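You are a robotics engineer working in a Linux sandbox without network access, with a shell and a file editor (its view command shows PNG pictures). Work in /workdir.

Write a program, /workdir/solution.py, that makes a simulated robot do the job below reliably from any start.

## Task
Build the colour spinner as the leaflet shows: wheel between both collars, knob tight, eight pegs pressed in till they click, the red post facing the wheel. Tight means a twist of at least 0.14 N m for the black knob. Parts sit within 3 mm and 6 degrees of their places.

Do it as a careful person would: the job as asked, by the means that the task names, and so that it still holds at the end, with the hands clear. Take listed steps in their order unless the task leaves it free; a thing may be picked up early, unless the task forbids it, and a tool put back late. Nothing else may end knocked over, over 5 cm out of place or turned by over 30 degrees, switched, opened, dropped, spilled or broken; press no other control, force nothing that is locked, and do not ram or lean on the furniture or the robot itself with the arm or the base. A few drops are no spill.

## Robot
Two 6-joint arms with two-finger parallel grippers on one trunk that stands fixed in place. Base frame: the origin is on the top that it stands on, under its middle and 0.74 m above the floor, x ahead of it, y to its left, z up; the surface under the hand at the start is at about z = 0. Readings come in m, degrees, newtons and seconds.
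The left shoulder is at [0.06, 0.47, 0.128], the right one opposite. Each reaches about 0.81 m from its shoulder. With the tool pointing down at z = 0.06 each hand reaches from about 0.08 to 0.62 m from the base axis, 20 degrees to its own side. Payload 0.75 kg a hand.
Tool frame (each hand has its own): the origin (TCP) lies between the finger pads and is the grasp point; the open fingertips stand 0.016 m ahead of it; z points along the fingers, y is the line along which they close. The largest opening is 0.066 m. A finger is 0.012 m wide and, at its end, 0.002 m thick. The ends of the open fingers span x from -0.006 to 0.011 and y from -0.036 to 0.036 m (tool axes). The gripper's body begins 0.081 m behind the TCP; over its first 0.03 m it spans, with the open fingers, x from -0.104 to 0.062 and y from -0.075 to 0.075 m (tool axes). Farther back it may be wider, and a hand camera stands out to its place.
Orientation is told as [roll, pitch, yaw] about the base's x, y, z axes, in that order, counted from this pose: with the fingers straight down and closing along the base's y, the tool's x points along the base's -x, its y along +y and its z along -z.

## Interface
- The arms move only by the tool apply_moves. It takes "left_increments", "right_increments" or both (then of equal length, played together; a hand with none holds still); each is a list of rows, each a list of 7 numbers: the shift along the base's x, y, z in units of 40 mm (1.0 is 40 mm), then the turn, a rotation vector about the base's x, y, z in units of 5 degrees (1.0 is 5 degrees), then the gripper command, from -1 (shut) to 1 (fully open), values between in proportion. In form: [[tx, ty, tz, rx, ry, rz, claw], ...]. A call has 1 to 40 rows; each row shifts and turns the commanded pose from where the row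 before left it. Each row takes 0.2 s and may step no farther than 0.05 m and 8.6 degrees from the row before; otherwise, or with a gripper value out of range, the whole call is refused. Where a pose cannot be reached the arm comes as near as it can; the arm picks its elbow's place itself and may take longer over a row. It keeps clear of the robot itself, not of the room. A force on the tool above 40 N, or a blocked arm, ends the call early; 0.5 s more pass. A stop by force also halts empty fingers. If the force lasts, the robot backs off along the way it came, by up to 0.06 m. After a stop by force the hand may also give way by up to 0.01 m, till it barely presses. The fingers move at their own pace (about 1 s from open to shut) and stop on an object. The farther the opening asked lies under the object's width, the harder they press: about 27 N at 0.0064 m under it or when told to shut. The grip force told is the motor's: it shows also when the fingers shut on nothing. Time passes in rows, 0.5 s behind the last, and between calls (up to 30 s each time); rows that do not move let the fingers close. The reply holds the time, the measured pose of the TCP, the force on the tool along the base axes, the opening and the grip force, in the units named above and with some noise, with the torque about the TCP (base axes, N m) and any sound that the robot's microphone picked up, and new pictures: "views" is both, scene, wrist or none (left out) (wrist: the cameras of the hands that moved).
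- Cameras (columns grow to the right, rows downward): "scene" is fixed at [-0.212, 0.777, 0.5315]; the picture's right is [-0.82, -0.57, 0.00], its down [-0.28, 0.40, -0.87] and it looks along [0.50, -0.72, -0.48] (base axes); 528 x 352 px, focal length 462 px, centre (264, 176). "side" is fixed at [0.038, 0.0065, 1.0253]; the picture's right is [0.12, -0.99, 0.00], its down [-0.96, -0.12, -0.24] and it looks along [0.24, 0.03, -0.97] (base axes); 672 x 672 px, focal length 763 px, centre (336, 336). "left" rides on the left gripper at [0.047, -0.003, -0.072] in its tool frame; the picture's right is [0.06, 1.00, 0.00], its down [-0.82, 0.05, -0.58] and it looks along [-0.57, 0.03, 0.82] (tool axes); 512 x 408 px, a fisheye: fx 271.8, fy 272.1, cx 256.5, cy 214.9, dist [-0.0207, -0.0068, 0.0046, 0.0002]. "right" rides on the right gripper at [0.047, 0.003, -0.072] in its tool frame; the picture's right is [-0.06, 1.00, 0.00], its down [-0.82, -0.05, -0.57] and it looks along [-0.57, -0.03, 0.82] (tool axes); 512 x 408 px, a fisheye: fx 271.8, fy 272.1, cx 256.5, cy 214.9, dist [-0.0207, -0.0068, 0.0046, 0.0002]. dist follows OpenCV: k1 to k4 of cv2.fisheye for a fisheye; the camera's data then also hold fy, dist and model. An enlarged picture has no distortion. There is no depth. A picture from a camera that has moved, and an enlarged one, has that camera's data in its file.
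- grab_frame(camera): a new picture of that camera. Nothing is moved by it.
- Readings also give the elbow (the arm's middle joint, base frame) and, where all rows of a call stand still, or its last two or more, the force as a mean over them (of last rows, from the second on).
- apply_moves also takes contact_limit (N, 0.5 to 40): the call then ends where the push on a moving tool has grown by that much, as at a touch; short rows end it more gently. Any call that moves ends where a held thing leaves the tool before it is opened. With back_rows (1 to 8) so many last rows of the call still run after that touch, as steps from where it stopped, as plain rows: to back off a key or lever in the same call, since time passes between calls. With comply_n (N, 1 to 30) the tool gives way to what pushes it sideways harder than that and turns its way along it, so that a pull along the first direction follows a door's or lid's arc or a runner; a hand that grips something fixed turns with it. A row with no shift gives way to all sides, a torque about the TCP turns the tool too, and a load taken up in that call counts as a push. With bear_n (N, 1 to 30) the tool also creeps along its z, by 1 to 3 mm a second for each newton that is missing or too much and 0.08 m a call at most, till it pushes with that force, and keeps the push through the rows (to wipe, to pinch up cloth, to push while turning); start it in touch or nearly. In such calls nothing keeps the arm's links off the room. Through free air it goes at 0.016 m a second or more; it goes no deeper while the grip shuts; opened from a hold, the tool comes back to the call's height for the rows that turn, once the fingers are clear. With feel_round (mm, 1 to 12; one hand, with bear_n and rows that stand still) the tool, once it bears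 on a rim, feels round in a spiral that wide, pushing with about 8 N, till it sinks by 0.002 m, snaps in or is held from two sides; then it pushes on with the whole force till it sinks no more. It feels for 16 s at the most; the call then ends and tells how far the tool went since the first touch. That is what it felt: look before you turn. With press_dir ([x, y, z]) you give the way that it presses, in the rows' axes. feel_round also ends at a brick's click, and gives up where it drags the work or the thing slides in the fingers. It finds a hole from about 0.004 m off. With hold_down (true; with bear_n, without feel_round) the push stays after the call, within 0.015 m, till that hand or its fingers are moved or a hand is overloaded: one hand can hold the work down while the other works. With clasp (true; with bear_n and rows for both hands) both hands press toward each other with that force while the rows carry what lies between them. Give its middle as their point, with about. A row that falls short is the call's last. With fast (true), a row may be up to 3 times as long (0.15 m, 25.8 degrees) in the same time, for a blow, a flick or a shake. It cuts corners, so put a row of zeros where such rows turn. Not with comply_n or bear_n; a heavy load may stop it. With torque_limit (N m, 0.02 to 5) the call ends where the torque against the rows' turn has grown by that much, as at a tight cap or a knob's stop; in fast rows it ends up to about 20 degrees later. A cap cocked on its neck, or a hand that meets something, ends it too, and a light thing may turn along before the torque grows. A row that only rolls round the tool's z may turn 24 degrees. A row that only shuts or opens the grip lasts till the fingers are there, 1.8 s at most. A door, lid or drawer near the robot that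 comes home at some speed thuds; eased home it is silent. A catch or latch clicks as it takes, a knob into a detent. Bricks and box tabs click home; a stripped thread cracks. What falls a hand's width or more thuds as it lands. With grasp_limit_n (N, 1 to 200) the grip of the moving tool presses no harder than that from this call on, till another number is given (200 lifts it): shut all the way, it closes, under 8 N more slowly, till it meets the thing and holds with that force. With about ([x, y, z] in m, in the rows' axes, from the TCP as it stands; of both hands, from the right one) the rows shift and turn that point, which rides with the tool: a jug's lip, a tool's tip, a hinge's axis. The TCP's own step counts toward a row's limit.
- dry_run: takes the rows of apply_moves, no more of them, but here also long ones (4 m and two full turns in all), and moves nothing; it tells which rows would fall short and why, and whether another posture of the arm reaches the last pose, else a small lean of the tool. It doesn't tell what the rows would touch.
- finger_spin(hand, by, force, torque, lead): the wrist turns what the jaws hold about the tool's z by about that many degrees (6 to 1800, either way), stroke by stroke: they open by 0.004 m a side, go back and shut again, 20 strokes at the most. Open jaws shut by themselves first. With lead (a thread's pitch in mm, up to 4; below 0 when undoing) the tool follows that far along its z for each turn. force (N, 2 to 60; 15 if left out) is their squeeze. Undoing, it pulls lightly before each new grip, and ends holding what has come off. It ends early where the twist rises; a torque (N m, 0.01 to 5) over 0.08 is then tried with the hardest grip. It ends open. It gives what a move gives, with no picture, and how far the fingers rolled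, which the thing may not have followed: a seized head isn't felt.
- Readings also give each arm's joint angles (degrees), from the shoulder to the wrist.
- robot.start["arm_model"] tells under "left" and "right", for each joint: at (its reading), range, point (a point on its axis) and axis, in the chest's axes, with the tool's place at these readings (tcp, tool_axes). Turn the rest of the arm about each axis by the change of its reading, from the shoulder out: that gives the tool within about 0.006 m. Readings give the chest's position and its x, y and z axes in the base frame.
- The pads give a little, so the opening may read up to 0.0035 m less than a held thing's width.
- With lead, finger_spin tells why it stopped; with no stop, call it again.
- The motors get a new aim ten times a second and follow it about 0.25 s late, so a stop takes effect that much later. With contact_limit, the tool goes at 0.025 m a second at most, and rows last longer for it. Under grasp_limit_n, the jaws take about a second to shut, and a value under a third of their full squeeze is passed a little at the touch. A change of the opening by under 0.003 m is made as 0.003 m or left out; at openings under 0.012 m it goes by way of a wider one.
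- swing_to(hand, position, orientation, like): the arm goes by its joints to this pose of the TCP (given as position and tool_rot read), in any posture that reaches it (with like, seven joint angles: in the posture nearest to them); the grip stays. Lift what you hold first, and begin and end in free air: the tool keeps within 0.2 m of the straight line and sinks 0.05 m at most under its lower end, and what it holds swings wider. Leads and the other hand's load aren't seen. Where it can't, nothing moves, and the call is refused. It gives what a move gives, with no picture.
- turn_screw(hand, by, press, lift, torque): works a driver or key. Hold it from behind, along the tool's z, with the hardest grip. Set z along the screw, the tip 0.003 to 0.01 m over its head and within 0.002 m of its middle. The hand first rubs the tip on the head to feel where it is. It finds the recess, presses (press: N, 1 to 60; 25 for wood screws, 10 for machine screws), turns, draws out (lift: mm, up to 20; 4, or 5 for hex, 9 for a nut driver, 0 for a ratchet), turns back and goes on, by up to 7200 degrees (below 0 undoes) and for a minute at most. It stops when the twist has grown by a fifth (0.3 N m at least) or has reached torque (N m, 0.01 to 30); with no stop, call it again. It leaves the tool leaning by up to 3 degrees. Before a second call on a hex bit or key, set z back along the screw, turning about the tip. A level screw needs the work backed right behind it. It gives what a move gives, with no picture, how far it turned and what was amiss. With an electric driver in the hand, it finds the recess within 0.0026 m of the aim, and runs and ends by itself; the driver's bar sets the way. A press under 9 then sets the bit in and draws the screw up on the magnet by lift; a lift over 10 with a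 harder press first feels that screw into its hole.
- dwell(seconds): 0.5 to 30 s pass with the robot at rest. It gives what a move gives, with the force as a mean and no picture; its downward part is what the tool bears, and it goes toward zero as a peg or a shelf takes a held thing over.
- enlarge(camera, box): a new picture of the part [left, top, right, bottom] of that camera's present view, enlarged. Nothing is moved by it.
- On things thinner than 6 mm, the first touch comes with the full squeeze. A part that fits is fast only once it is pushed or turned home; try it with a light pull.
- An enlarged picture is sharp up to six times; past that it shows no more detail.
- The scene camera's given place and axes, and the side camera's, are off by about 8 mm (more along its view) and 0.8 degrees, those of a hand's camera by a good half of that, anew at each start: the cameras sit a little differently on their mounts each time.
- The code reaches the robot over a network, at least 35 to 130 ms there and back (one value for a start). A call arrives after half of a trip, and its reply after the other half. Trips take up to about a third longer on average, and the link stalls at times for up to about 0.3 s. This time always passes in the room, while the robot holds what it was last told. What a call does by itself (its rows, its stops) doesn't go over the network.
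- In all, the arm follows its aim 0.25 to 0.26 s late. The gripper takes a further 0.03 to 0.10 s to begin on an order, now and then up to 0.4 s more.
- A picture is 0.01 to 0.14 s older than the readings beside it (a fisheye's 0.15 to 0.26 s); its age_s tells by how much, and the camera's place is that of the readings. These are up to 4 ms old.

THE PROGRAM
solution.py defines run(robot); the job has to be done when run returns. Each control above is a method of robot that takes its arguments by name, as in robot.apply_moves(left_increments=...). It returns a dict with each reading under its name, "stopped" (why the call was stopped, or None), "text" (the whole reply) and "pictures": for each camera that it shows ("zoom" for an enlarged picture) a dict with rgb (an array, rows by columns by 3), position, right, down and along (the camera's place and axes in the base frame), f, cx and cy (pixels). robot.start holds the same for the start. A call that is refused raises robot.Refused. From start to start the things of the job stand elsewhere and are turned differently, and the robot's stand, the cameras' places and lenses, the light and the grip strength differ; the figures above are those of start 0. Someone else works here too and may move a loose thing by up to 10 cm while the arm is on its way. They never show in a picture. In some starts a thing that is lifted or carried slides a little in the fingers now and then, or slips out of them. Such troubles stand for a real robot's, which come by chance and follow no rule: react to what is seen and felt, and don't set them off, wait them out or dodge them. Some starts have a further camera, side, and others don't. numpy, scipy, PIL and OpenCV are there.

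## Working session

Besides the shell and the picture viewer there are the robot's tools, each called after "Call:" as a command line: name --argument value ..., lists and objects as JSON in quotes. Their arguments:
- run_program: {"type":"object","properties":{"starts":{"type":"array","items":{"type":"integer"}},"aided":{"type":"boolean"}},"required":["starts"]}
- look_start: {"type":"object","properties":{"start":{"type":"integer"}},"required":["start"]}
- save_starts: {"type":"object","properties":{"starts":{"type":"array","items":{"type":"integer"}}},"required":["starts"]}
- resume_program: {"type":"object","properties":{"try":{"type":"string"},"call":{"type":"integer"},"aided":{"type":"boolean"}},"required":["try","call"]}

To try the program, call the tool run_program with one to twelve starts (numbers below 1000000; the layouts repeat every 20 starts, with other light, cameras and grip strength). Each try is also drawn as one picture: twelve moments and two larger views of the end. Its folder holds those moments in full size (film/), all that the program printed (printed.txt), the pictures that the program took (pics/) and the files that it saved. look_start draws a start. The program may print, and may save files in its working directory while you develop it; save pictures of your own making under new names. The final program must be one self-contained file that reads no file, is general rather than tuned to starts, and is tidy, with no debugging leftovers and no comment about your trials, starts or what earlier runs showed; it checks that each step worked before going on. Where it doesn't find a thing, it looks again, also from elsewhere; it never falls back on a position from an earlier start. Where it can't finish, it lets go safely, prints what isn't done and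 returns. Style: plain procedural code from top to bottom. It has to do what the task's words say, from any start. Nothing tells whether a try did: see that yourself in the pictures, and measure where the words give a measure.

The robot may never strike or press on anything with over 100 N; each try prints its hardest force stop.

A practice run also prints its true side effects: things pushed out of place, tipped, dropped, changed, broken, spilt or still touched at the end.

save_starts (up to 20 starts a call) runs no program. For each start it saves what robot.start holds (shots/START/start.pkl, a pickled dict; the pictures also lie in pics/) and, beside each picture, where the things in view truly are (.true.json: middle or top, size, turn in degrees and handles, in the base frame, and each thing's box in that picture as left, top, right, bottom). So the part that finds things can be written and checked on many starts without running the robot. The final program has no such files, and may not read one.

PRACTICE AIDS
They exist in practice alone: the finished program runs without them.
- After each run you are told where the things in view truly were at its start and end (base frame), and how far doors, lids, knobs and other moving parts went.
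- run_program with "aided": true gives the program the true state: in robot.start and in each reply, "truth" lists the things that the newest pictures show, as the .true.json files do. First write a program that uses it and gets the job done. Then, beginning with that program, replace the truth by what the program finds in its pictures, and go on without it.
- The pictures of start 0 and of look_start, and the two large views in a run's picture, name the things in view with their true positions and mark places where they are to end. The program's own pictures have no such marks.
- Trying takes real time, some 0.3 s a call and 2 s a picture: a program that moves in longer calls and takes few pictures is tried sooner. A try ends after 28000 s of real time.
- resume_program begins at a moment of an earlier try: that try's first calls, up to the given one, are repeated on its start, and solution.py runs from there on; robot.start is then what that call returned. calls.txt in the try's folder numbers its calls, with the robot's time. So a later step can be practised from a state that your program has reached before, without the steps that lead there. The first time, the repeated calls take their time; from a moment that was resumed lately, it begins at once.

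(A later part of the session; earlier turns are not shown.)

Call:
run_program --starts '[0,5,6,7,9,12,13,14,15,17,18,19]' --aided true

```text
start 0: the program ran to its end; ended at 992 s after 389 calls; force stops 0; side effects: none; picture: runs/024_start0/film.png
truly, at the start (base frame, m): spindle base middle [0.295, 0.139, 0.046], turned -93.0 degrees; brass collar middle [0.34, -0.103, 0.02], turned -90.0 degrees; colour wheel middle [0.321, 0.407, 0.022], turned -99.0 degrees; brass collar middle [0.34, -0.157, 0.02], turned -90.0 degrees; red marker post middle [0.358, -0.046, 0.045], turned -180.0 degrees; black knob middle [0.352, -0.219, 0.028], turned -45.0 degrees; white peg middle [0.28, -0.065, 0.02], turned -90.0 degrees; white peg middle [0.28, -0.11, 0.02], turned -90.0 degrees; white peg middle [0.28, -0.155, 0.02], turned -90.0 degrees; white peg middle [0.28, -0.2, 0.02], turned -90.0 degrees; white peg middle [0.232, -0.065, 0.02], turned -90.0 degrees; white peg middle [0.232, -0.11, 0.02], turned -90.0 degrees; white peg middle [0.232, -0.155, 0.02], turned -90.0 degrees; white peg middle [0.232, -0.2, 0.02], turned -90.0 degrees; peg board middle [0.29, -0.133, 0.007], turned -90.0 degrees; colour spinner leaflet middle [0.586, 0.203, 0.133], turned -84.0 degrees
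truly, at the end (base frame, m): spindle base middle [0.236, 0.187, 0.046], turned -93.0 degrees; brass collar middle [0.237, 0.203, 0.074], turned 147.0 degrees; colour wheel middle [0.237, 0.203, 0.052], turned 165.0 degrees; brass collar middle [0.237, 0.203, 0.03], turned -71.0 degrees; red marker post middle [0.233, 0.112, 0.049], turned -93.0 degrees; black knob middle [0.237, 0.202, 0.095], turned 82.0 degrees; white peg middle [0.218, 0.136, 0.052], turned -31.0 degrees; white peg middle [0.303, 0.184, 0.052], turned 60.0 degrees; white peg middle [0.255, 0.269, 0.052], turned 164.0 degrees; white peg middle [0.17, 0.221, 0.052], turned -107.0 degrees; white peg middle [0.271, 0.143, 0.052], turned 13.0 degrees; white peg middle [0.297, 0.237, 0.052], turned 102.0 degrees; white peg middle [0.202, 0.263, 0.053], turned -146.0 degrees; white peg middle [0.177, 0.169, 0.052], turned -90.0 degrees; wheel tray middle [0.321, 0.407, 0.007], turned -99.0 degrees; peg board middle [0.291, -0.132, 0.007], turned -90.0 degrees
The colour spinner is built.

start 5: the program ran to its end; ended at 1092 s after 425 calls; force stops 0; side effects: none; picture: runs/024_start5/film.png
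truly, at the start (base frame, m): spindle base middle [0.277, 0.11, 0.046], turned 175.0 degrees; brass collar middle [0.294, -0.104, 0.02], turned -95.0 degrees; colour wheel middle [0.27, 0.413, 0.022], turned -99.0 degrees; brass collar middle [0.289, -0.158, 0.02], turned -95.0 degrees; red marker post middle [0.316, -0.049, 0.045], turned 175.0 degrees; black knob middle [0.284, -0.216, 0.028], turned -95.0 degrees; white peg middle [0.237, -0.062, 0.02], turned -95.0 degrees; white peg middle [0.233, -0.107, 0.02], turned -95.0 degrees; white peg middle [0.229, -0.152, 0.02], turned -95.0 degrees; white peg middle [0.226, -0.196, 0.02], turned -95.0 degrees; white peg middle [0.189, -0.058, 0.02], turned -95.0 degrees; white peg middle [0.186, -0.103, 0.02], turned -95.0 degrees; white peg middle [0.182, -0.147, 0.02], turned -95.0 degrees; white peg middle [0.178, -0.192, 0.02], turned -95.0 degrees; colour spinner leaflet middle [0.535, 0.103, 0.133], turned -86.0 degrees; peg board middle [0.241, -0.13, 0.007], turned -95.0 degrees
truly, at the end (base frame, m): spindle base middle [0.279, 0.116, 0.046], turned 175.0 degrees; brass collar middle [0.294, 0.115, 0.074], turned -178.0 degrees; colour wheel middle [0.294, 0.115, 0.052], turned 156.0 degrees; brass collar middle [0.294, 0.115, 0.03], turned -68.0 degrees; red marker post middle [0.204, 0.123, 0.049], turned 175.0 degrees; black knob middle [0.294, 0.115, 0.095], turned -71.0 degrees; white peg middle [0.265, 0.052, 0.052], turned -90.0 degrees; white peg middle [0.357, 0.087, 0.052], turned 0.0 degrees; white peg middle [0.322, 0.178, 0.052], turned 91.0 degrees; white peg middle [0.231, 0.143, 0.052], turned 179.0 degrees; white peg middle [0.318, 0.05, 0.052], turned -59.0 degrees; white peg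 middle [0.358, 0.14, 0.052], turned 46.0 degrees; white peg middle [0.269, 0.179, 0.052], turned 135.0 degrees; white peg middle [0.229, 0.09, 0.052], turned -149.0 degrees; wheel tray middle [0.27, 0.413, 0.007], turned -99.0 degrees; peg board middle [0.244, -0.132, 0.007], turned -95.0 degrees
Trouble: the collar is not where it was.
Trouble: the post is not where it was.
Trouble: the post is not where it was.
The colour spinner is built.

start 6: the program ran to its end; ended at 1043 s after 399 calls; force stops 0; side effects: none; picture: runs/024_start6/film.png
truly, at the start (base frame, m): spindle base middle [0.239, 0.123, 0.046], turned 156.0 degrees; brass collar middle [0.34, -0.103, 0.02], turned -90.0 degrees; colour wheel middle [0.307, 0.433, 0.022], turned -83.0 degrees; brass collar middle [0.327, -0.163, 0.02], turned -13.0 degrees; red marker post middle [0.358, -0.046, 0.045], turned 180.0 degrees; black knob middle [0.34, -0.215, 0.028], turned -90.0 degrees; white peg middle [0.28, -0.065, 0.02], turned -90.0 degrees; white peg middle [0.28, -0.11, 0.02], turned -90.0 degrees; white peg middle [0.28, -0.155, 0.02], turned -90.0 degrees; white peg middle [0.28, -0.2, 0.02], turned -90.0 degrees; white peg middle [0.232, -0.066, 0.02], turned -90.0 degrees; white peg middle [0.232, -0.111, 0.02], turned -90.0 degrees; white peg middle [0.232, -0.156, 0.02], turned -90.0 degrees; white peg middle [0.232, -0.201, 0.02], turned -90.0 degrees; peg board middle [0.29, -0.133, 0.007], turned -90.0 degrees; colour spinner leaflet middle [0.584, 0.165, 0.133], turned -92.0 degrees
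truly, at the end (base frame, m): spindle base middle [0.24, 0.126, 0.046], turned 157.0 degrees; brass collar middle [0.254, 0.12, 0.074], turned -111.0 degrees; colour wheel middle [0.254, 0.12, 0.052], turned -162.0 degrees; brass collar middle [0.254, 0.12, 0.03], turned 18.0 degrees; red marker post middle [0.171, 0.157, 0.049], turned 157.0 degrees; black knob middle [0.254, 0.12, 0.095], turned 171.0 degrees; white peg middle [0.223, 0.059, 0.052], turned -71.0 degrees; white peg middle [0.316, 0.089, 0.052], turned 17.0 degrees; white peg middle [0.285, 0.182, 0.052], turned 108.0 degrees; white peg middle [0.192, 0.152, 0.052], turned -162.0 degrees; white peg middle [0.276, 0.055, 0.052], turned -43.0 degrees; white peg middle [0.32, 0.142, 0.052], turned 47.0 degrees; white peg middle [0.233, 0.186, 0.052], turned 152.0 degrees; white peg middle [0.189, 0.099, 0.052], turned -88.0 degrees; wheel tray middle [0.307, 0.433, 0.007], turned -83.0 degrees; peg board middle [0.29, -0.134, 0.007], turned -89.0 degrees
The colour spinner is built.

start 7: the program ran to its end; ended at 1058 s after 406 calls; force stops 0; side effects: none; picture: runs/024_start7/film.png
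truly, at the start (base frame, m): spindle base middle [0.271, 0.132, 0.046], turned -87.0 degrees; brass collar middle [0.33, -0.099, 0.02], turned -86.0 degrees; colour wheel middle [0.311, 0.392, 0.022], turned -104.0 degrees; brass collar middle [0.334, -0.152, 0.02], turned -86.0 degrees; red marker post middle [0.344, -0.04, 0.045], turned -176.0 degrees; black knob middle [0.338, -0.21, 0.028], turned -86.0 degrees; white peg middle [0.268, -0.065, 0.02], turned -86.0 degrees; white peg middle [0.271, -0.11, 0.02], turned -86.0 degrees; white peg middle [0.274, -0.155, 0.02], turned -86.0 degrees; white peg middle [0.277, -0.2, 0.02], turned -86.0 degrees; white peg middle [0.22, -0.068, 0.02], turned -86.0 degrees; white peg middle [0.223, -0.113, 0.02], turned -86.0 degrees; white peg middle [0.226, -0.158, 0.02], turned -86.0 degrees; white peg middle [0.229, -0.203, 0.02], turned -86.0 degrees; peg board middle [0.282, -0.132, 0.007], turned -86.0 degrees; colour spinner leaflet middle [0.586, 0.134, 0.133], turned -81.0 degrees
truly, at the end (base frame, m): spindle base middle [0.27, 0.132, 0.046], turned -87.0 degrees; brass collar middle [0.269, 0.147, 0.074], turned 177.0 degrees; colour wheel middle [0.269, 0.147, 0.052], turned 155.0 degrees; brass collar middle [0.27, 0.147, 0.03], turned -159.0 degrees; red marker post middle [0.275, 0.056, 0.049], turned -87.0 degrees; black knob middle [0.269, 0.147, 0.095], turned -24.0 degrees; white peg middle [0.24, 0.084, 0.052], turned -66.0 degrees; white peg middle [0.332, 0.119, 0.052], turned 8.0 degrees; white peg middle [0.298, 0.21, 0.052], turned 126.0 degrees; white peg middle [0.206, 0.176, 0.052], turned -156.0 degrees; white peg middle [0.293, 0.083, 0.052], turned -22.0 degrees; white peg middle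 [0.334, 0.171, 0.052], turned 67.0 degrees; white peg middle [0.245, 0.212, 0.052], turned 144.0 degrees; white peg middle [0.204, 0.123, 0.052], turned -156.0 degrees; wheel tray middle [0.311, 0.392, 0.007], turned -104.0 degrees; peg board middle [0.281, -0.132, 0.007], turned -86.0 degrees
Trouble: the peg is not seen in the fingers.
The colour spinner is built.

start 9: the program ran to its end; ended at 977 s after 380 calls; force stops 0; side effects: none; picture: runs/024_start9/film.png
truly, at the start (base frame, m): spindle base middle [0.312, 0.131, 0.046], turned 173.0 degrees; brass collar middle [0.34, -0.103, 0.02], turned -90.0 degrees; colour wheel middle [0.341, 0.408, 0.022], turned -96.0 degrees; brass collar middle [0.34, -0.157, 0.02], turned -90.0 degrees; red marker post middle [0.358, -0.046, 0.045], turned -180.0 degrees; black knob middle [0.321, -0.224, 0.028], turned -63.0 degrees; white peg middle [0.28, -0.065, 0.02], turned -90.0 degrees; white peg middle [0.28, -0.11, 0.02], turned -90.0 degrees; white peg middle [0.28, -0.155, 0.02], turned -90.0 degrees; white peg middle [0.28, -0.2, 0.02], turned -90.0 degrees; white peg middle [0.232, -0.065, 0.02], turned -90.0 degrees; white peg middle [0.232, -0.11, 0.02], turned -90.0 degrees; white peg middle [0.232, -0.155, 0.02], turned -90.0 degrees; white peg middle [0.232, -0.2, 0.02], turned -90.0 degrees; peg board middle [0.29, -0.133, 0.007], turned -90.0 degrees; colour spinner leaflet middle [0.574, 0.249, 0.133], turned -91.0 degrees
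truly, at the end (base frame, m): spindle base middle [0.313, 0.135, 0.046], turned 174.0 degrees; brass collar middle [0.328, 0.134, 0.074], turned -171.0 degrees; colour wheel middle [0.328, 0.133, 0.052], turned -162.0 degrees; brass collar middle [0.328, 0.133, 0.03], turned 51.0 degrees; red marker post middle [0.238, 0.144, 0.049], turned 173.0 degrees; black knob middle [0.328, 0.133, 0.095], turned -47.0 degrees; white peg middle [0.297, 0.072, 0.052], turned -88.0 degrees; white peg middle [0.389, 0.102, 0.052], turned 2.0 degrees; white peg middle [0.359, 0.195, 0.052], turned 92.0 degrees; white peg middle [0.266, 0.165, 0.052], turned -147.0 degrees; white peg middle [0.349, 0.068, 0.052], turned -45.0 degrees; white peg middle [0.393, 0.155, 0.052], turned 46.0 degrees; white peg middle [0.306, 0.199, 0.052], turned 153.0 degrees; white peg middle [0.262, 0.112, 0.052], turned -88.0 degrees; wheel tray middle [0.341, 0.408, 0.007], turned -96.0 degrees; colour spinner leaflet middle [0.574, 0.249, 0.133], turned -91.0 degrees
The colour spinner is built.

start 12: the program ran to its end; ended at 256 s after 92 calls; force stops 0; side effects: none; picture: runs/024_start12/film.png
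truly, at the start (base frame, m): spindle base middle [0.302, 0.142, 0.046], turned -88.0 degrees; brass collar middle [0.336, -0.109, 0.02], turned -92.0 degrees; colour wheel middle [0.331, 0.412, 0.022], turned -69.0 degrees; brass collar middle [0.333, -0.162, 0.02], turned -92.0 degrees; red marker post middle [0.355, -0.052, 0.045], turned 178.0 degrees; black knob middle [0.335, -0.239, 0.028], turned 105.0 degrees; white peg middle [0.277, -0.069, 0.02], turned -92.0 degrees; white peg middle [0.275, -0.114, 0.02], turned -92.0 degrees; white peg middle [0.273, -0.159, 0.02], turned -92.0 degrees; white peg middle [0.272, -0.204, 0.02], turned -92.0 degrees; white peg middle [0.229, -0.067, 0.02], turned -92.0 degrees; white peg middle [0.227, -0.112, 0.02], turned -92.0 degrees; white peg middle [0.226, -0.157, 0.02], turned -92.0 degrees; white peg middle [0.224, -0.202, 0.02], turned -92.0 degrees; peg board middle [0.284, -0.136, 0.007], turned -92.0 degrees; colour spinner leaflet middle [0.594, 0.166, 0.133], turned -88.0 degrees
truly, at the end (base frame, m): spindle base middle [0.3, 0.142, 0.046], turned -88.0 degrees; brass collar middle [0.3, 0.157, 0.042], turned -157.0 degrees; colour wheel middle [0.3, 0.157, 0.064], turned -120.0 degrees; brass collar middle [0.3, 0.157, 0.03], turned 159.0 degrees; red marker post middle [0.355, -0.052, 0.045], turned 178.0 degrees; black knob middle [0.335, -0.239, 0.028], turned 105.0 degrees; white peg middle [0.277, -0.069, 0.02], turned -92.0 degrees; white peg middle [0.275, -0.114, 0.02], turned -92.0 degrees; white peg middle [0.273, -0.159, 0.02], turned -92.0 degrees; white peg middle [0.272, -0.204, 0.02], turned -92.0 degrees; white peg middle [0.229, -0.067, 0.02], turned -92.0 degrees; white peg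 middle [0.227, -0.112, 0.02], turned -92.0 degrees; white peg middle [0.226, -0.157, 0.02], turned -92.0 degrees; white peg middle [0.224, -0.202, 0.02], turned -92.0 degrees; wheel tray middle [0.331, 0.412, 0.007], turned -69.0 degrees; peg board middle [0.284, -0.136, 0.007], turned -92.0 degrees
Trouble: the collar is not seated.
Trouble: the wheel is not seated.
Trouble: no loose wheel is to be found within reach.
Trouble: no loose wheel is to be found within reach.
Trouble: no loose wheel is to be found within reach.
Trouble: no loose wheel is to be found within reach.
Trouble: no loose wheel is to be found within reach.
Not done: the wheel, the upper collar, the knob, peg 1, peg 2, peg 3, peg 4, peg 5, peg 6, peg 7, peg 8, the red post.

start 13: the program ran to its end; ended at 1278 s after 497 calls; force stops 0; side effects: none; picture: runs/024_start13/film.png
truly, at the start (base frame, m): spindle base middle [0.287, 0.117, 0.046], turned -92.0 degrees; brass collar middle [0.345, -0.112, 0.02], turned 44.0 degrees; colour wheel middle [0.317, 0.397, 0.022], turned -95.0 degrees; brass collar middle [0.34, -0.157, 0.02], turned -90.0 degrees; red marker post middle [0.358, -0.046, 0.045], turned 180.0 degrees; black knob middle [0.345, -0.2, 0.028], turned 7.0 degrees; white peg middle [0.28, -0.065, 0.02], turned -90.0 degrees; white peg middle [0.28, -0.11, 0.02], turned -90.0 degrees; white peg middle [0.28, -0.156, 0.02], turned -90.0 degrees; white peg middle [0.28, -0.2, 0.02], turned -90.0 degrees; white peg middle [0.232, -0.066, 0.02], turned -90.0 degrees; white peg middle [0.232, -0.111, 0.02], turned -90.0 degrees; white peg middle [0.232, -0.156, 0.02], turned -90.0 degrees; white peg middle [0.232, -0.201, 0.02], turned -90.0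 degrees; peg board middle [0.29, -0.133, 0.007], turned -90.0 degrees; colour spinner leaflet middle [0.569, 0.056, 0.133], turned -93.0 degrees
truly, at the end (base frame, m): spindle base middle [0.288, 0.116, 0.046], turned -91.0 degrees; brass collar middle [0.289, 0.131, 0.074], turned -8.0 degrees; colour wheel middle [0.289, 0.131, 0.052], turned -159.0 degrees; brass collar middle [0.289, 0.131, 0.03], turned 105.0 degrees; red marker post middle [0.368, -0.047, 0.04], turned 180.0 degrees; black knob middle [0.288, 0.131, 0.095], turned 78.0 degrees; white peg middle [0.26, 0.069, 0.052], turned -87.0 degrees; white peg middle [0.352, 0.103, 0.052], turned 3.0 degrees; white peg middle [0.317, 0.194, 0.052], turned 94.0 degrees; white peg middle [0.226, 0.16, 0.052], turned -143.0 degrees; white peg middle [0.313, 0.067, 0.052], turned -41.0 degrees; white peg middle [0.354, 0.156, 0.052], turned 50.0 degrees; white peg middle [0.265, 0.196, 0.052], turned 180.0 degrees; white peg middle [0.224, 0.107, 0.052], turned -86.0 degrees; wheel tray middle [0.317, 0.397, 0.007], turned -95.0 degrees; peg board middle [0.29, -0.134, 0.007], turned -90.0 degrees
Trouble: the peg does not snap in.
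Trouble: the post is not where it was.
Trouble: the post is not where it was.
Trouble: the post is not where it was.
Trouble: no loose post is to be found within reach.
Trouble: the post is not where it was.
Trouble: the post is not where it was.
Not done: the red post.

start 14: the program ran to its end; ended at 1096 s after 465 calls; force stops 0; side effects: none; picture: runs/024_start14/film.png
truly, at the start (base frame, m): spindle base middle [0.26, 0.029, 0.046], turned -166.0 degrees; brass collar middle [0.346, -0.19, 0.02], turned -123.0 degrees; colour wheel middle [0.286, 0.311, 0.022], turned -75.0 degrees; brass collar middle [0.34, -0.257, 0.02], turned -90.0 degrees; red marker post middle [0.358, -0.146, 0.045], turned -180.0 degrees; black knob middle [0.34, -0.315, 0.028], turned -90.0 degrees; white peg middle [0.28, -0.165, 0.02], turned -90.0 degrees; white peg middle [0.28, -0.21, 0.02], turned -90.0 degrees; white peg middle [0.28, -0.255, 0.02], turned -90.0 degrees; white peg middle [0.28, -0.3, 0.02], turned -90.0 degrees; white peg middle [0.232, -0.165, 0.02], turned -90.0 degrees; white peg middle [0.232, -0.21, 0.02], turned -90.0 degrees; white peg middle [0.232, -0.255, 0.02], turned -90.0 degrees; white peg middle [0.232, -0.3, 0.02], turned -90.0 degrees; red t-shirt middle [0.344, 0.576, 0.05], its own corners (two of the hem, then the upper outer ends) [[0.301, 0.478, 0.006], [0.319, 0.51, 0.005], [0.384, 0.48, 0.034], [0.369, 0.48, 0.008]], the middle of its top edge [0.366, 0.635, 0.083], 12% lying open; washing basket middle [0.35, 0.58, 0.043], turned -180.0 degrees
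truly, at the end (base frame, m): spindle base middle [0.25, 0.027, 0.046], turned -166.0 degrees; brass collar middle [0.265, 0.031, 0.074], turned 176.0 degrees; colour wheel middle [0.265, 0.031, 0.052], turned -159.0 degrees; brass collar middle [0.265, 0.031, 0.03], turned -21.0 degrees; red marker post middle [0.177, 0.008, 0.049], turned -166.0 degrees; black knob middle [0.265, 0.03, 0.095], turned -50.0 degrees; white peg middle [0.237, -0.033, 0.052], turned -69.0 degrees; white peg middle [0.328, 0.003, 0.052], turned 20.0 degrees; white peg middle [0.292, 0.094, 0.052], turned 109.0 degrees; white peg middle [0.24, 0.095, 0.052], turned 171.0 degrees; white peg middle [0.29, -0.033, 0.052], turned -39.0 degrees; white peg middle [0.329, 0.056, 0.052], turned 50.0 degrees; white peg middle [0.202, 0.059, 0.052], turned -160.0 degrees; white peg middle [0.201, 0.006, 0.052], turned -9.0 degrees; peg board middle [0.291, -0.234, 0.007], turned -90.0 degrees; wheel tray middle [0.286, 0.311, 0.007], turned -75.0 degrees
Trouble: the knob is not tight.
Trouble: the peg is not seen in the fingers.
The colour spinner is built.

start 15: the program ran to its end; ended at 1261 s after 470 calls; force stops 0; side effects: none; picture: runs/024_start15/film.png
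truly, at the start (base frame, m): spindle base middle [0.294, 0.128, 0.046], turned -96.0 degrees; brass collar middle [0.324, -0.101, 0.02], turned 137.0 degrees; colour wheel middle [0.309, 0.418, 0.022], turned -104.0 degrees; brass collar middle [0.342, -0.156, 0.02], turned -87.0 degrees; red marker post middle [0.354, -0.044, 0.045], turned -177.0 degrees; black knob middle [0.344, -0.214, 0.028], turned -87.0 degrees; white peg middle [0.277, -0.067, 0.02], turned -87.0 degrees; white peg middle [0.28, -0.112, 0.02], turned -87.0 degrees; white peg middle [0.282, -0.157, 0.02], turned -87.0 degrees; white peg middle [0.284, -0.202, 0.02], turned -87.0 degrees; white peg middle [0.23, -0.069, 0.02], turned -87.0 degrees; white peg middle [0.232, -0.114, 0.02], turned -87.0 degrees; white peg middle [0.234, -0.159, 0.02], turned -87.0 degrees; white peg middle [0.236, -0.204, 0.02], turned -87.0 degrees; peg board middle [0.291, -0.134, 0.007], turned -87.0 degrees; colour spinner leaflet middle [0.585, 0.173, 0.133], turned -96.0 degrees
truly, at the end (base frame, m): spindle base middle [0.294, 0.128, 0.046], turned -96.0 degrees; brass collar middle [0.296, 0.143, 0.074], turned 84.0 degrees; colour wheel middle [0.296, 0.143, 0.052], turned 155.0 degrees; brass collar middle [0.296, 0.143, 0.03], turned -145.0 degrees; red marker post middle [0.372, -0.043, 0.012], turned -177.0 degrees; black knob middle [0.296, 0.143, 0.095], turned 44.0 degrees; white peg middle [0.267, 0.081, 0.052], turned -83.0 degrees; white peg middle [0.358, 0.114, 0.052], turned 2.0 degrees; white peg middle [0.325, 0.206, 0.052], turned 97.0 degrees; white peg middle [0.233, 0.173, 0.052], turned -143.0 degrees; white peg middle [0.32, 0.078, 0.052], turned -37.0 degrees; white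 peg middle [0.361, 0.167, 0.052], turned 64.0 degrees; white peg middle [0.272, 0.208, 0.052], turned 157.0 degrees; white peg middle [0.231, 0.12, 0.052], turned -114.0 degrees; wheel tray middle [0.309, 0.418, 0.007], turned -104.0 degrees; peg board middle [0.291, -0.135, 0.007], turned -87.0 degrees
Trouble: the fingers missed the collar.
Trouble: the peg is not seen in the fingers.
Trouble: the peg is not seen in the fingers.
Trouble: the post is not where it was.
Trouble: the post is not where it was.
Trouble: the post is not where it was.
Trouble: the post is not where it was.
Trouble: no loose post is to be found within reach.
Trouble: the post is not where it was.
Not done: the red post.

start 17: the program ran to its end; ended at 922 s after 358 calls; force stops 0; side effects: none; picture: runs/024_start17/film.png
truly, at the start (base frame, m): spindle base middle [0.289, 0.134, 0.046], turned 72.0 degrees; brass collar middle [0.328, -0.103, 0.02], turned -89.0 degrees; colour wheel middle [0.319, 0.412, 0.022], turned -102.0 degrees; brass collar middle [0.329, -0.157, 0.02], turned -89.0 degrees; red marker post middle [0.345, -0.046, 0.045], turned -179.0 degrees; black knob middle [0.33, -0.215, 0.028], turned -89.0 degrees; white peg middle [0.268, -0.066, 0.02], turned -89.0 degrees; white peg middle [0.268, -0.111, 0.02], turned -89.0 degrees; white peg middle [0.269, -0.156, 0.02], turned -89.0 degrees; white peg middle [0.269, -0.201, 0.02], turned -89.0 degrees; white peg middle [0.22, -0.067, 0.02], turned -89.0 degrees; white peg middle [0.22, -0.112, 0.02], turned -89.0 degrees; white peg middle [0.221, -0.157, 0.02], turned -89.0 degrees; white peg middle [0.221, -0.202, 0.02], turned -89.0 degrees; peg board middle [0.279, -0.134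, 0.007], turned -89.0 degrees; colour spinner leaflet middle [0.583, 0.11, 0.133], turned -88.0 degrees
truly, at the end (base frame, m): spindle base middle [0.288, 0.135, 0.046], turned 72.0 degrees; brass collar middle [0.284, 0.121, 0.074], turned -160.0 degrees; colour wheel middle [0.284, 0.121, 0.052], turned 155.0 degrees; brass collar middle [0.284, 0.121, 0.03], turned -48.0 degrees; red marker post middle [0.311, 0.207, 0.049], turned 71.0 degrees; black knob middle [0.284, 0.121, 0.095], turned -75.0 degrees; white peg middle [0.255, 0.058, 0.052], turned -71.0 degrees; white peg middle [0.347, 0.092, 0.052], turned 5.0 degrees; white peg middle [0.313, 0.184, 0.052], turned 95.0 degrees; white peg middle [0.221, 0.15, 0.052], turned -160.0 degrees; white peg middle [0.308, 0.056, 0.052], turned -40.0 degrees; white peg middle [0.349, 0.145, 0.052], turned 49.0 degrees; white peg middle [0.26, 0.186, 0.052], turned 155.0 degrees; white peg middle [0.219, 0.097, 0.052], turned -132.0 degrees; wheel tray middle [0.319, 0.412, 0.007], turned -102.0 degrees; peg board middle [0.279, -0.134, 0.007], turned -89.0 degrees
The colour spinner is built.

start 18: the program ran to its end; ended at 755 s after 182 calls; force stops 0; side effects: none; picture: runs/024_start18/film.png
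truly, at the start (base frame, m): spindle base middle [0.326, 0.15, 0.046], turned -92.0 degrees; brass collar middle [0.34, -0.103, 0.02], turned -90.0 degrees; colour wheel middle [0.334, 0.41, 0.022], turned -76.0 degrees; brass collar middle [0.322, -0.154, 0.02], turned -93.0 degrees; red marker post middle [0.358, -0.046, 0.045], turned -180.0 degrees; black knob middle [0.324, -0.233, 0.028], turned -33.0 degrees; white peg middle [0.28, -0.065, 0.02], turned -90.0 degrees; white peg middle [0.28, -0.11, 0.02], turned -90.0 degrees; white peg middle [0.28, -0.155, 0.02], turned -90.0 degrees; white peg middle [0.28, -0.2, 0.02], turned -90.0 degrees; white peg middle [0.232, -0.065, 0.02], turned -90.0 degrees; white peg middle [0.232, -0.11, 0.02], turned -90.0 degrees; white peg middle [0.232, -0.155, 0.02], turned -90.0 degrees; white peg middle [0.232, -0.2, 0.02], turned -90.0 degrees; peg board middle [0.29, -0.133, 0.007], turned -90.0 degrees; colour spinner leaflet middle [0.598, 0.006, 0.133], turned -90.0 degrees
truly, at the end (base frame, m): spindle base middle [0.327, 0.154, 0.046], turned -92.0 degrees; brass collar middle [0.328, 0.17, 0.03], turned 147.0 degrees; colour wheel middle [0.327, 0.169, 0.052], turned -107.0 degrees; brass collar middle [0.28, -0.006, 0.011], turned 72.0 degrees; red marker post middle [0.358, -0.046, 0.045], turned 180.0 degrees; black knob middle [0.324, -0.233, 0.028], turned -33.0 degrees; white peg middle [0.28, -0.066, 0.02], turned -90.0 degrees; white peg middle [0.28, -0.111, 0.02], turned -90.0 degrees; white peg middle [0.28, -0.156, 0.02], turned -90.0 degrees; white peg middle [0.28, -0.201, 0.02], turned -90.0 degrees; white peg middle [0.232, -0.066, 0.02], turned -90.0 degrees; white peg middle [0.232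, -0.111, 0.02], turned -90.0 degrees; white peg middle [0.232, -0.156, 0.02], turned -90.0 degrees; white peg middle [0.232, -0.201, 0.02], turned -90.0 degrees; wheel tray middle [0.334, 0.41, 0.007], turned -76.0 degrees; peg board middle [0.29, -0.133, 0.007], turned -90.0 degrees
Trouble: the right arm was stopped.
Trouble: no loose collar is to be found within reach.
Trouble: no loose collar is to be found within reach.
Trouble: no loose collar is to be found within reach.
Trouble: no loose collar is to be found within reach.
Trouble: no loose collar is to be found within reach.
Trouble: no loose collar is to be found within reach.
Not done: the upper collar, the knob, peg 1, peg 2, peg 3, peg 4, peg 5, peg 6, peg 7, peg 8, the red post.

start 19: the program ran to its end; ended at 931 s after 359 calls; force stops 0; side effects: none; picture: runs/024_start19/film.png
truly, at the start (base frame, m): spindle base middle [0.311, 0.131, 0.046], turned 8.0 degrees; brass collar middle [0.34, -0.103, 0.02], turned -90.0 degrees; colour wheel middle [0.289, 0.399, 0.022], turned -86.0 degrees; brass collar middle [0.34, -0.157, 0.02], turned -90.0 degrees; red marker post middle [0.358, -0.046, 0.045], turned 180.0 degrees; black knob middle [0.34, -0.215, 0.028], turned -90.0 degrees; white peg middle [0.28, -0.065, 0.02], turned -90.0 degrees; white peg middle [0.28, -0.11, 0.02], turned -90.0 degrees; white peg middle [0.28, -0.155, 0.02], turned -90.0 degrees; white peg middle [0.28, -0.201, 0.02], turned -90.0 degrees; white peg middle [0.232, -0.066, 0.02], turned -90.0 degrees; white peg middle [0.232, -0.111, 0.02], turned -90.0 degrees; white peg middle [0.232, -0.156, 0.02], turned -90.0 degrees; white peg middle [0.232, -0.201, 0.02], turned -90.0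 degrees; peg board middle [0.29, -0.133, 0.007], turned -90.0 degrees; colour spinner leaflet middle [0.592, 0.167, 0.133], turned -87.0 degrees
truly, at the end (base frame, m): spindle base middle [0.31, 0.131, 0.046], turned 8.0 degrees; brass collar middle [0.296, 0.13, 0.074], turned 171.0 degrees; colour wheel middle [0.296, 0.13, 0.052], turned 157.0 degrees; brass collar middle [0.296, 0.13, 0.03], turned -69.0 degrees; red marker post middle [0.385, 0.142, 0.049], turned 8.0 degrees; black knob middle [0.296, 0.129, 0.095], turned -38.0 degrees; white peg middle [0.269, 0.067, 0.052], turned -83.0 degrees; white peg middle [0.359, 0.103, 0.052], turned 6.0 degrees; white peg middle [0.323, 0.193, 0.052], turned 96.0 degrees; white peg middle [0.232, 0.104, 0.052], turned -158.0 degrees; white peg middle [0.321, 0.066, 0.052], turned -40.0 degrees; white peg middle [0.36, 0.156, 0.052], turned 52.0 degrees; white peg middle [0.27, 0.194, 0.052], turned 141.0 degrees; white peg middle [0.232, 0.157, 0.052], turned -128.0 degrees; wheel tray middle [0.289, 0.399, 0.007], turned -86.0 degrees; peg board middle [0.29, -0.136, 0.007], turned -90.0 degrees
The colour spinner is built.
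```

```bash
cd /workdir; cat t37.txt | tail -62; L() { grep -av "^  move" runs/024_start$1/log.txt; }; echo ---12; L 12 | sed -n '/CHECK 1 /,/CHECK 2 /p' | grep -av "spot peg" | cut -c1-170 | head -60
```

```text
fingers right [ 4.94  2.63 -5.07] 1.0
0 [0.26 0.1 ]  -93 r r20/0.9 l0/1.0 r20/0.9 r15/1.0R r10/1.0 r10/1.0 r10/1.0 r15/1.0 r15/1.0 r15/1.0 r15/1.0 r20/1.0 r0/0.8
1 [0.29 0.14]   11 r r30/0.8 l0/1.0 r30/0.8 r20/0.9R r15/0.9 r15/0.9 r15/1.0 r15/1.0 r15/1.0 r15/1.0 r15/1.0 r20/1.0 r0/0.8R
2 [0.23 0.11] -157 r r20/0.9 l0/1.0 r20/1.0 r10/1.0R r10/1.0 r10/1.0 r10/1.0 r15/1.0 r15/1.0 r15/1.0 r15/1.0 r20/1.0 r0/0.8R
3 [0.34 0.14] -104 r r40/0.7 l0/1.0 r30/0.8R r30/0.8R r25/0.8 r25/0.8 r25/0.8 r25/0.8 r25/0.8 r25/0.8 r25/0.8 r25/0.8 r15/0.8
4 [0.2 0.1]   21 r r20/0.9 l0/1.0 r20/0.9 r10/1.0R r15/0.9 r15/0.9 r15/0.9 r15/0.9 r15/0.9 r15/0.9 r20/0.9 r20/0.9 r0/0.8R
5 [0.38 0.11]  175 r r35/0.7 l0/0.8 r35/0.7 r25/0.8R r15/0.8 r20/0.8 r20/0.9 r20/0.8 r20/0.9 r20/0.9 r20/0.9 r20/0.9 l-20/0.8
6 [0.29 0.19]  156 r r40/0.6 l0/1.0 r45/0.7 r35/0.7R r25/0.8 r25/0.8 r25/0.8 r25/0.8 r25/0.8 r25/0.8 r25/0.8 r25/0.9 r0/0.8R
7 [0.21 0.12]  -87 r r25/0.8 l0/1.0 r30/0.8 r15/1.0R r15/0.9 r15/0.9 r15/0.9 r15/0.9 r15/0.9 r15/0.9 r20/0.9 r20/0.9 r0/0.8
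8 [0.22 0.13] -171 r r25/0.8 l0/1.0 r25/0.8 r15/1.0R r10/1.0 r10/1.0 r15/1.0 r15/1.0 r15/1.0 r15/1.0 r15/1.0 r20/1.0 r0/0.8R
9 [0.37 0.11]  173 r r35/0.7 l0/1.0 r35/0.7 r25/0.8R r15/0.9 r15/0.9 r15/1.0 r15/1.0 r15/1.0 r15/1.0 r15/1.0 r20/1.0 r0/0.8R
10 [0.21 0.  ]  -93 r r10/1.0 l0/1.0 r10/0.9 r0/1.0 r15/0.8 r0/1.0 r5/1.0 r10/1.0 r10/1.0 r10/1.0 r10/1.0 r15/1.0 r0/0.8
11 [0.24 0.11]  159 r r20/0.9 l0/1.0 r20/1.0 r10/1.0R r10/1.0 r10/1.0 r10/1.0 r15/1.0 r15/1.0 r15/1.0 r15/1.0 r20/1.0 r0/0.8R
12 [0.38 0.19]  -88 r r45/0.7R l0/1.0 r45/0.7R r45/0.5R r40/0.7 r40/0.7 r40/0.7 r40/0.7 r35/0.7 r40/0.7 r35/0.7 r35/0.5 r0/0.7R
13 [0.26 0.16]  -92 r r35/0.5 l0/1.0 r40/0.7 r25/0.8R r20/0.8 r20/0.9 r20/0.8 r20/0.9 r20/0.9 r20/0.9 r20/0.9 r20/1.0 r15/0.8
14 [0.27 0.07] -166 r r15/0.9 l0/1.0 r20/0.9 r10/1.0R r15/0.8 r0/1.0 r5/1.0 r10/1.0 r10/1.0 r10/1.0 r10/1.0 r15/1.0 r-10/0.4
15 [0.25 0.16]  -96 r r35/0.7 l0/1.0 r35/0.7 r25/0.8R r20/0.8 r20/0.9 r20/0.8 r20/0.9 r20/0.9 r20/0.9 r20/0.9 r20/1.0 r10/0.8
16 [0.31 0.15]  -86 r r40/0.7 l0/1.0 r40/0.7 r30/0.8R r25/0.8 r25/0.8 r25/0.8 r25/0.8 r25/0.8 r25/0.8 r25/0.8 r25/0.9 r15/0.6
17 [0.26 0.17]   72 r r30/0.8 l0/1.0 r30/0.8 r20/0.9R r15/0.9 r15/0.9 r15/0.9 r15/1.0 r15/1.0 r15/1.0 r15/1.0 r20/0.9 l-20/0.4
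18 [0.24 0.19]  -92 r r45/0.6 l0/1.0 r45/0.7 r30/0.8R r25/0.8 r25/0.8 r25/0.8 r25/0.8 r25/0.8 r25/0.8 r25/0.8 r25/0.9 r15/0.8
19 [0.25 0.13]    8 r r25/0.8 l0/1.0 r25/0.8 r15/1.0R r10/0.9 r10/0.9 r15/1.0 r15/1.0 r15/1.0 r15/1.0 r15/1.0 r20/1.0 r0/0.8R
0 [0.36 0.12]  -93 r r40/0.7 l0/1.0 r40/0.7 r30/0.8R r20/0.8 r20/0.9 r20/0.8 r20/0.9 r20/0.9 r20/0.9 r20/0.9 r20/1.0 r15/0.8
1 [0.18 0.17]   11 l r40/0.7 l0/1.0 r40/0.7 r25/0.8R l35/0.7 l25/0.7 l40/0.5 l25/0.8 l20/0.2 l45/0.1 l25/0.0 l30/-0.0 r0/0.8R
2 [0.27 0.14] -157 r r30/0.8 l0/1.0 r30/0.8 r20/0.9R r15/0.9 r15/0.9 r15/1.0 r15/1.0 r15/1.0 r15/1.0 r15/1.0 r20/1.0 r0/0.8R
3 [0.2  0.17] -104 r r35/0.4 l0/1.0 r40/0.7 r25/0.8R r25/0.8 r25/0.8 r25/0.8 r25/0.8 r25/0.8 r25/0.8 r25/0.8 r25/0.8 l-20/0.4
4 [0.33 0.16]   21 r r40/0.7 l0/1.0 r40/0.7 r30/0.8R r20/0.8 r20/0.9 r20/0.8 r20/0.9 r20/0.9 r20/0.9 r20/0.9 r20/1.0 r0/0.8R
5 [0.25 0.08]  175 r r15/1.0 l0/0.8 r15/1.0 r10/1.0R r10/1.0 r10/1.0 r10/1.0 r10/1.0 r10/1.0 r10/1.0 r10/1.0 r20/0.9 l-20/0.8
6 [0.28 0.1 ]  156 r r20/0.9 l0/1.0 r20/0.9 r15/1.0R r10/1.0 r10/1.0 r10/1.0 r15/1.0 r15/1.0 r15/1.0 r15/1.0 r20/1.0 r0/0.8R
7 [0.34 0.12]  -87 r r35/0.7 l0/1.0 r35/0.7 r25/0.8R r15/0.9 r20/0.8 r15/0.9 r20/0.9 r20/0.9 r20/0.9 r20/0.9 r20/0.9 r15/0.8
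8 [0.35 0.16] -171 r r45/0.5 l0/1.0 r45/0.7 r40/0.7R r25/0.8 r25/0.8 r25/0.8 r25/0.8 r25/0.8 r25/0.8 r25/0.8 r25/0.9 r0/0.8R
9 [0.25 0.09]  173 r r20/0.9 l0/1.0 r20/1.0 r10/0.9R r10/1.0 r10/1.0 r10/1.0 r15/1.0 r15/1.0 r15/1.0 r15/1.0 r20/1.0 r0/0.8R
10 [0.25 0.09]  -93 r r20/0.8 l0/1.0 r20/0.9 r10/1.0R r15/0.8 r0/1.0 r5/1.0 r10/1.0 r10/1.0 r10/1.0 r10/1.0 r15/1.0 r0/0.8
11 [0.35 0.12]  159 r r35/0.7 l0/1.0 r35/0.7 r25/0.8R r15/0.9 r15/0.9 r15/1.0 r15/1.0 r15/1.0 r15/1.0 r15/1.0 r20/1.0 r0/0.9R
12 [0.23 0.12]  -88 r r25/0.8 l0/1.0 r25/0.8 r15/1.0R r10/0.9 r10/0.9 r15/1.0 r15/1.0 r15/1.0 r15/1.0 r15/1.0 r20/0.9 r0/0.8
13 [0.21 0.17]  -92 r r40/0.6 l0/1.0 r35/0.5 r25/0.8R r25/0.8 r25/0.8 r25/0.8 r25/0.8 r25/0.8 r25/0.8 r25/0.8 r25/0.9 r15/0.7
14 [0.35 0.05] -166 r r20/0.8 l0/1.0 r20/0.9 r25/0.8R r15/0.8 r5/0.9 r5/1.0 r10/1.0 r10/1.0 r10/1.0 r10/1.0 r15/1.0 r5/0.8
15 [0.22 0.17]  -96 r r40/0.7 l0/1.0 r40/0.7 r30/0.8R r25/0.8 r25/0.8 r25/0.8 r25/0.8 r25/0.8 r25/0.8 r25/0.8 r25/0.9 r15/0.6
16 [0.31 0.12]  -86 r r30/0.8 l0/1.0 r30/0.8 r25/0.8R r15/0.9 r15/0.9 r15/1.0 r15/1.0 r15/1.0 r15/1.0 r15/1.0 r20/1.0 r10/0.8
17 [0.36 0.17]   72 r r40/0.7 l0/1.0 r45/0.7 r35/0.7R r25/0.8 r25/0.8 r25/0.8 r25/0.8 r25/0.8 r25/0.8 r25/0.8 r25/0.8 l-20/0.4
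18 [0.37 0.13]  -92 r r45/0.7 l0/1.0 r45/0.7 r35/0.7R r25/0.8 r25/0.8 r25/0.8 r25/0.8 r25/0.8 r25/0.8 r25/0.8 r25/0.9 r20/0.5
19 [0.34 0.1 ]    8 r r25/0.8 l0/1.0 r25/0.8 r15/1.0R r10/1.0 r10/1.0 r10/1.0 r15/1.0 r15/1.0 r15/1.0 r15/1.0 r20/1.0 r0/0.8R
0 [0.25 0.18]  -93 r r45/0.6 l0/1.0 r45/0.7 r35/0.7R r25/0.8 r25/0.8 r25/0.8 r25/0.8 r25/0.8 r25/0.8 r25/0.8 r25/0.9 r15/0.8
1 [0.23 0.18]   11 r r40/0.7 l0/1.0 r40/0.7 r25/0.8R r20/0.8 r20/0.8 r20/0.8 r20/0.9 r20/0.9 r20/0.9 r20/0.9 r20/0.9 r0/0.8R
2 [0.25 0.19] -157 r r45/0.6 l0/1.0 r45/0.7 r35/0.7R r25/0.8 r25/0.8 r25/0.8 r25/0.8 r25/0.8 r25/0.8 r25/0.8 r25/0.9 r0/0.8R
3 [0.25 0.13] -104 r r30/0.8 l0/1.0 r30/0.8 r20/0.9R r10/1.0 r10/1.0 r10/1.0 r15/1.0 r15/1.0 r15/1.0 r15/1.0 r20/0.9 r0/0.8
4 [0.32 0.13]   21 r r30/0.8 l0/1.0 r30/0.8 r20/0.9R r15/0.9 r15/0.9 r15/1.0 r15/1.0 r15/1.0 r15/1.0 r15/1.0 r20/1.0 r0/0.8R
5 [0.36 0.11]  175 r r35/0.7 l0/0.8 r35/0.7 r25/0.8R r15/0.9 r15/0.9 r15/0.9 r15/0.9 r15/0.9 r15/0.9 r20/0.9 r20/0.9 l-20/0.8
6 [0.31 0.11]  156 r r25/0.8 l0/1.0 r30/0.8 r20/0.9R r10/1.0 r10/1.0 r10/1.0 r15/1.0 r15/1.0 r15/1.0 r15/1.0 r20/1.0 r0/0.9R
7 [0.2 0.1]  -87 r r20/0.9 l0/1.0 r20/0.9 r10/1.0R r15/0.9 r15/0.9 r15/0.9 r15/0.9 r15/0.9 r15/0.9 r20/0.9 r20/0.9 r0/0.8
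8 [0.35 0.11] -171 r r35/0.7 l0/1.0 r35/0.8 r25/0.8R r15/0.9 r15/0.9 r15/1.0 r15/1.0 r15/1.0 r15/1.0 r15/1.0 r20/1.0 r0/0.8R
9 [0.23 0.13]  173 r r25/0.8 l0/1.0 r25/0.8 r15/0.9R r10/1.0 r10/1.0 r10/1.0 r15/1.0 r15/1.0 r15/1.0 r15/1.0 r20/1.0 r0/0.8R
10 [0.29 0.08]  -93 r r20/0.8 l0/1.0 r20/0.9 r10/0.9R r15/0.8 r5/0.9 r5/1.0 r10/1.0 r10/1.0 r10/1.0 r10/1.0 r15/1.0 r0/0.8
11 [0.34 0.17]  159 r r45/0.5 l0/1.0 r45/0.7 r40/0.7R r25/0.8 r25/0.8 r25/0.8 r25/0.8 r25/0.8 r25/0.8 r25/0.8 r25/0.9 r0/0.9R
12 [0.35 0.09]  -88 r r30/0.8 l0/1.0 r30/0.8 r20/0.9R r15/0.9 r15/0.9 r15/1.0 r15/1.0 r15/1.0 r15/1.0 r15/1.0 r20/0.9 r10/0.8
13 [0.33 0.14]  -92 r r35/0.5 l0/1.0 r40/0.7 r30/0.8R r20/0.8 r20/0.9 r20/0.8 r20/0.9 r20/0.9 r20/0.9 r20/0.9 r20/1.0 r15/0.8
14 [0.21 0.03] -166 r r10/1.0 l0/1.0 r20/0.9 r0/1.0 r15/0.8 r0/1.0 r5/1.0 r10/1.0 r10/1.0 r10/1.0 r10/1.0 r15/1.0 r-20/0.3
15 [0.21 0.12]  -96 r r25/0.8 l0/1.0 r30/0.8 r15/1.0R r15/0.9 r15/0.9 r15/0.9 r15/0.9 r15/0.9 r15/0.9 r20/0.9 r20/0.9 r15/0.7
16 [0.31 0.16]  -86 r r40/0.7 l0/1.0 r40/0.7 r30/0.8R r25/0.8 r25/0.8 r25/0.8 r25/0.8 r25/0.8 r25/0.8 r25/0.8 r25/0.9 r15/0.6
17 [0.19 0.14]   72 l r25/0.8 l0/1.0 r30/0.8 r15/0.9R l35/0.7 l25/0.5 l40/0.5 l10/0.9 l45/0.1 l20/-0.0 r15/0.9R r15/0.9R l-20/0.4
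18 [0.28 0.19]  -92 r r45/0.7 l0/1.0 r45/0.7 r40/0.7R r30/0.7 r30/0.7 r30/0.8 r30/0.8 r30/0.8 r30/0.8 r30/0.8 r30/0.8 r20/0.5
19 [0.25 0.14]    8 r r25/0.8 l0/1.0 r25/0.8 r15/1.0R r10/0.9 r10/0.9 r15/1.0 r15/1.0 r15/1.0 r15/1.0 r15/1.0 r20/1.0 r0/0.8R
---12
CHECK 1 call 11
SHOT 10 right
see base 0.85 173 [ 0.3 -1.5 -1.4] [ 0.1 -0.1  0.9] at [302.3 143.7   0.8] -89.1 err [-1.5  0.2 -0.4  2.6  2.3 -1.1]
   seated collar [-0.1  0.  -0.1] 0.26 0.00
SHOT 11 right
see board 0.92 246 [-0.5 -0.1  0.1] [0.  0.1 0. ] at [ 281.5 -134.1    0.1] -92.9 err [-1.5  0.2 -0.4  2.6  2.3 -1. ]
   spot collar [ 330.4 -161.2   22. ] [0. 0. 1.] 0 0.97 col 0.75
   spot collar [ 333.4 -106.8   22. ] [0. 0. 1.] -0 0.94 col 0.75
   spot knob [ 331.1 -237.1   31.9] [0. 0. 1.] -3 0.98 col 1.00
   spot post [335.5 -50.3  52.2] [-0. -0.  1.] -2 0.82 col 0.83
PICK collar right lean 40 spin 180 yaw -180 merit 0.74 
SHOT 12 right
see board 0.81 118 [ 0.7  1.3 -0.3] [ 0. -0. -0.] at [ 282.3 -135.    -0.1] -92.9 err [-1.5  0.1 -0.3  2.6  2.3 -1.1]
   refit collar [ 330.7 -161.9   13.9] [-0.  0.  1.] 0.96
SHOT 13 right
see board 0.87 118 [0.  0.2 0.3] [-0.  0.  0.] at [ 282.7 -135.    -0. ] -92.9 err [-1.5  0.1 -0.3  2.6  2.3 -1.1]
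   refit collar [ 330.8 -161.9   13.9] [-0.  0.  1.] 0.86
   pick miss [1.  0.9 0.2]
SHOT 14 right
   held collar 0.96 [0.5 0.1 0.1] [ 0.1  0.1 -0. ] in tool [ 8.  -0.1 18.6] world [ 332.5 -163.2   45.4] [-0.1 -0. ]
   putting 0.44
SHOT 15 right
   held collar 0.95 [0.5 0.1 0.1] [ 0.  0. -0.] in tool [ 8.2 -0.1 18.1] world [299.5 156.2 119.2] [0.2 0.3]
see base 0.87 96 [ 0.2  0.1 -0.4] [0.1 0.  0. ] at [302.2 143.3   0.8] -89.1 err [-1.5  0.1 -0.3  2.6  2.3 -1. ]
SHOT 16 right
   held collar 0.88 [0.1 0.  0. ] [-0.1 -0.2 -0. ] in tool [ 8.3 -0.2 18. ] world [299.5 155.1  94.5] [0.7 0.9]
see base 0.93 96 [-0.3 -0.1 -0.2] [0. 0. 0.] at [302.1 143.6   0.7] -89.1 err [-1.5  0.1 -0.3  2.6  2.3 -1. ]
   hover miss [-3.5  2.4 -4.2]
SHOT 17 right
   held collar 0.77 [0.2 0.1 0.1] [ 0.1  0.6 -0. ] in tool [ 8.4 -0.3 17.7] world [301.6 157.   97.2] [ 0.2 -0. ]
see base 0.90 96 [-0.  -0.  -0.1] [-0.  -0.   0.1] at [302.1 143.7   0.7] -89.1 err [-1.5  0.1 -0.3  2.6  2.3 -1. ]
   hover miss [-1.6  0.2 -1.5]
  BEAR 78.6 [302.2 150.3  44. ] part [302.4 155.8  25.2] [-0.8 -2.6  0.6] the right tool went since the first touch: [-0.0001, -0.0052, -0.0566] | stopped in row 5 (right
SHOT 18 right
see base 0.83 170 [0.2 0.7 0.1] [ 0.   0.  -0.1] at [302.7 143.5   0.7] -89.1 err [-1.5  0.1 -0.3  2.6  2.3 -1. ]
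   seated collar [-0.2 -0.1  0.4] 0.84 0.00
TROUBLE the collar is not seated
SHOT 19 right
see base 0.85 173 [-0.5 -0.3  0.1] [ 0.  0. -0.] at [302.4 143.9   0.7] -89.2 err [-1.5  0.1 -0.3  2.6  2.3 -1. ]
   seated collar [-0.2 -0.1  0.3] 0.86 0.04
SHOT 20 left
see base 0.98 180 [-1.   0.1  0. ] [-0.   0.  -0.1] at [302.4 144.5   0.7] -89.2 err [-1.4  0.1 -0.   2.7 -1.2  0.2]
   spot collar [302.8 159.4  32.7] [0. 0. 1.] -0 0.74 col 0.67
SHOT 21 right
see board 0.88 236 [-0.6 -1.1  0. ] [0.  0.  0.1] at [ 281.5 -134.5    0.1] -92.8 err [-1.5  0.1 -0.3  2.6  2.3 -1. ]
   spot collar [ 333.5 -107.3   22.1] [0. 0. 1.] 0 0.95 col 0.75
   spot knob [ 331.2 -237.5   32. ] [0. 0. 1.] -3 1.00 col 0.98
   spot post [335.4 -50.8  52.3] [-0. -0.  1.] -2 0.82 col 1.00
PICK collar right lean 40 spin 135 yaw -225 merit 0.73 
SHOT 22 right
see board 0.75 77 [0.7 1.1 0.3] [-0.  -0.  -0.1] at [ 282.5 -135.3    0.2] -92.9 err [-1.5  0.1 -0.3  2.6  2.3 -1.1]
   refit collar [ 333.8 -107.7   14.4] [-0.  0.  1.] 0.94
SHOT 23 right
see board 0.73 61 [ 0.1 -0.   0.1] [ 0.  -0.  -0.1] at [ 282.5 -135.4    0.2] -92.9 err [-1.5  0.1 -0.3  2.6  2.3 -1.1]
   refit collar [ 333.7 -107.8   14.3] [-0.  0.  1.] 0.99
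   pick miss [0.3 0.8 0.4]
SHOT 24 right
   held collar 0.98 [ 0.3 -0.1  0.2] [0.4 0.1 0. ] in tool [ 9.  -0.2 18.8] world [ 334.7 -108.7   44.7] [ 0.1 -0.3]
   putting 0.82
SHOT 25 right
```

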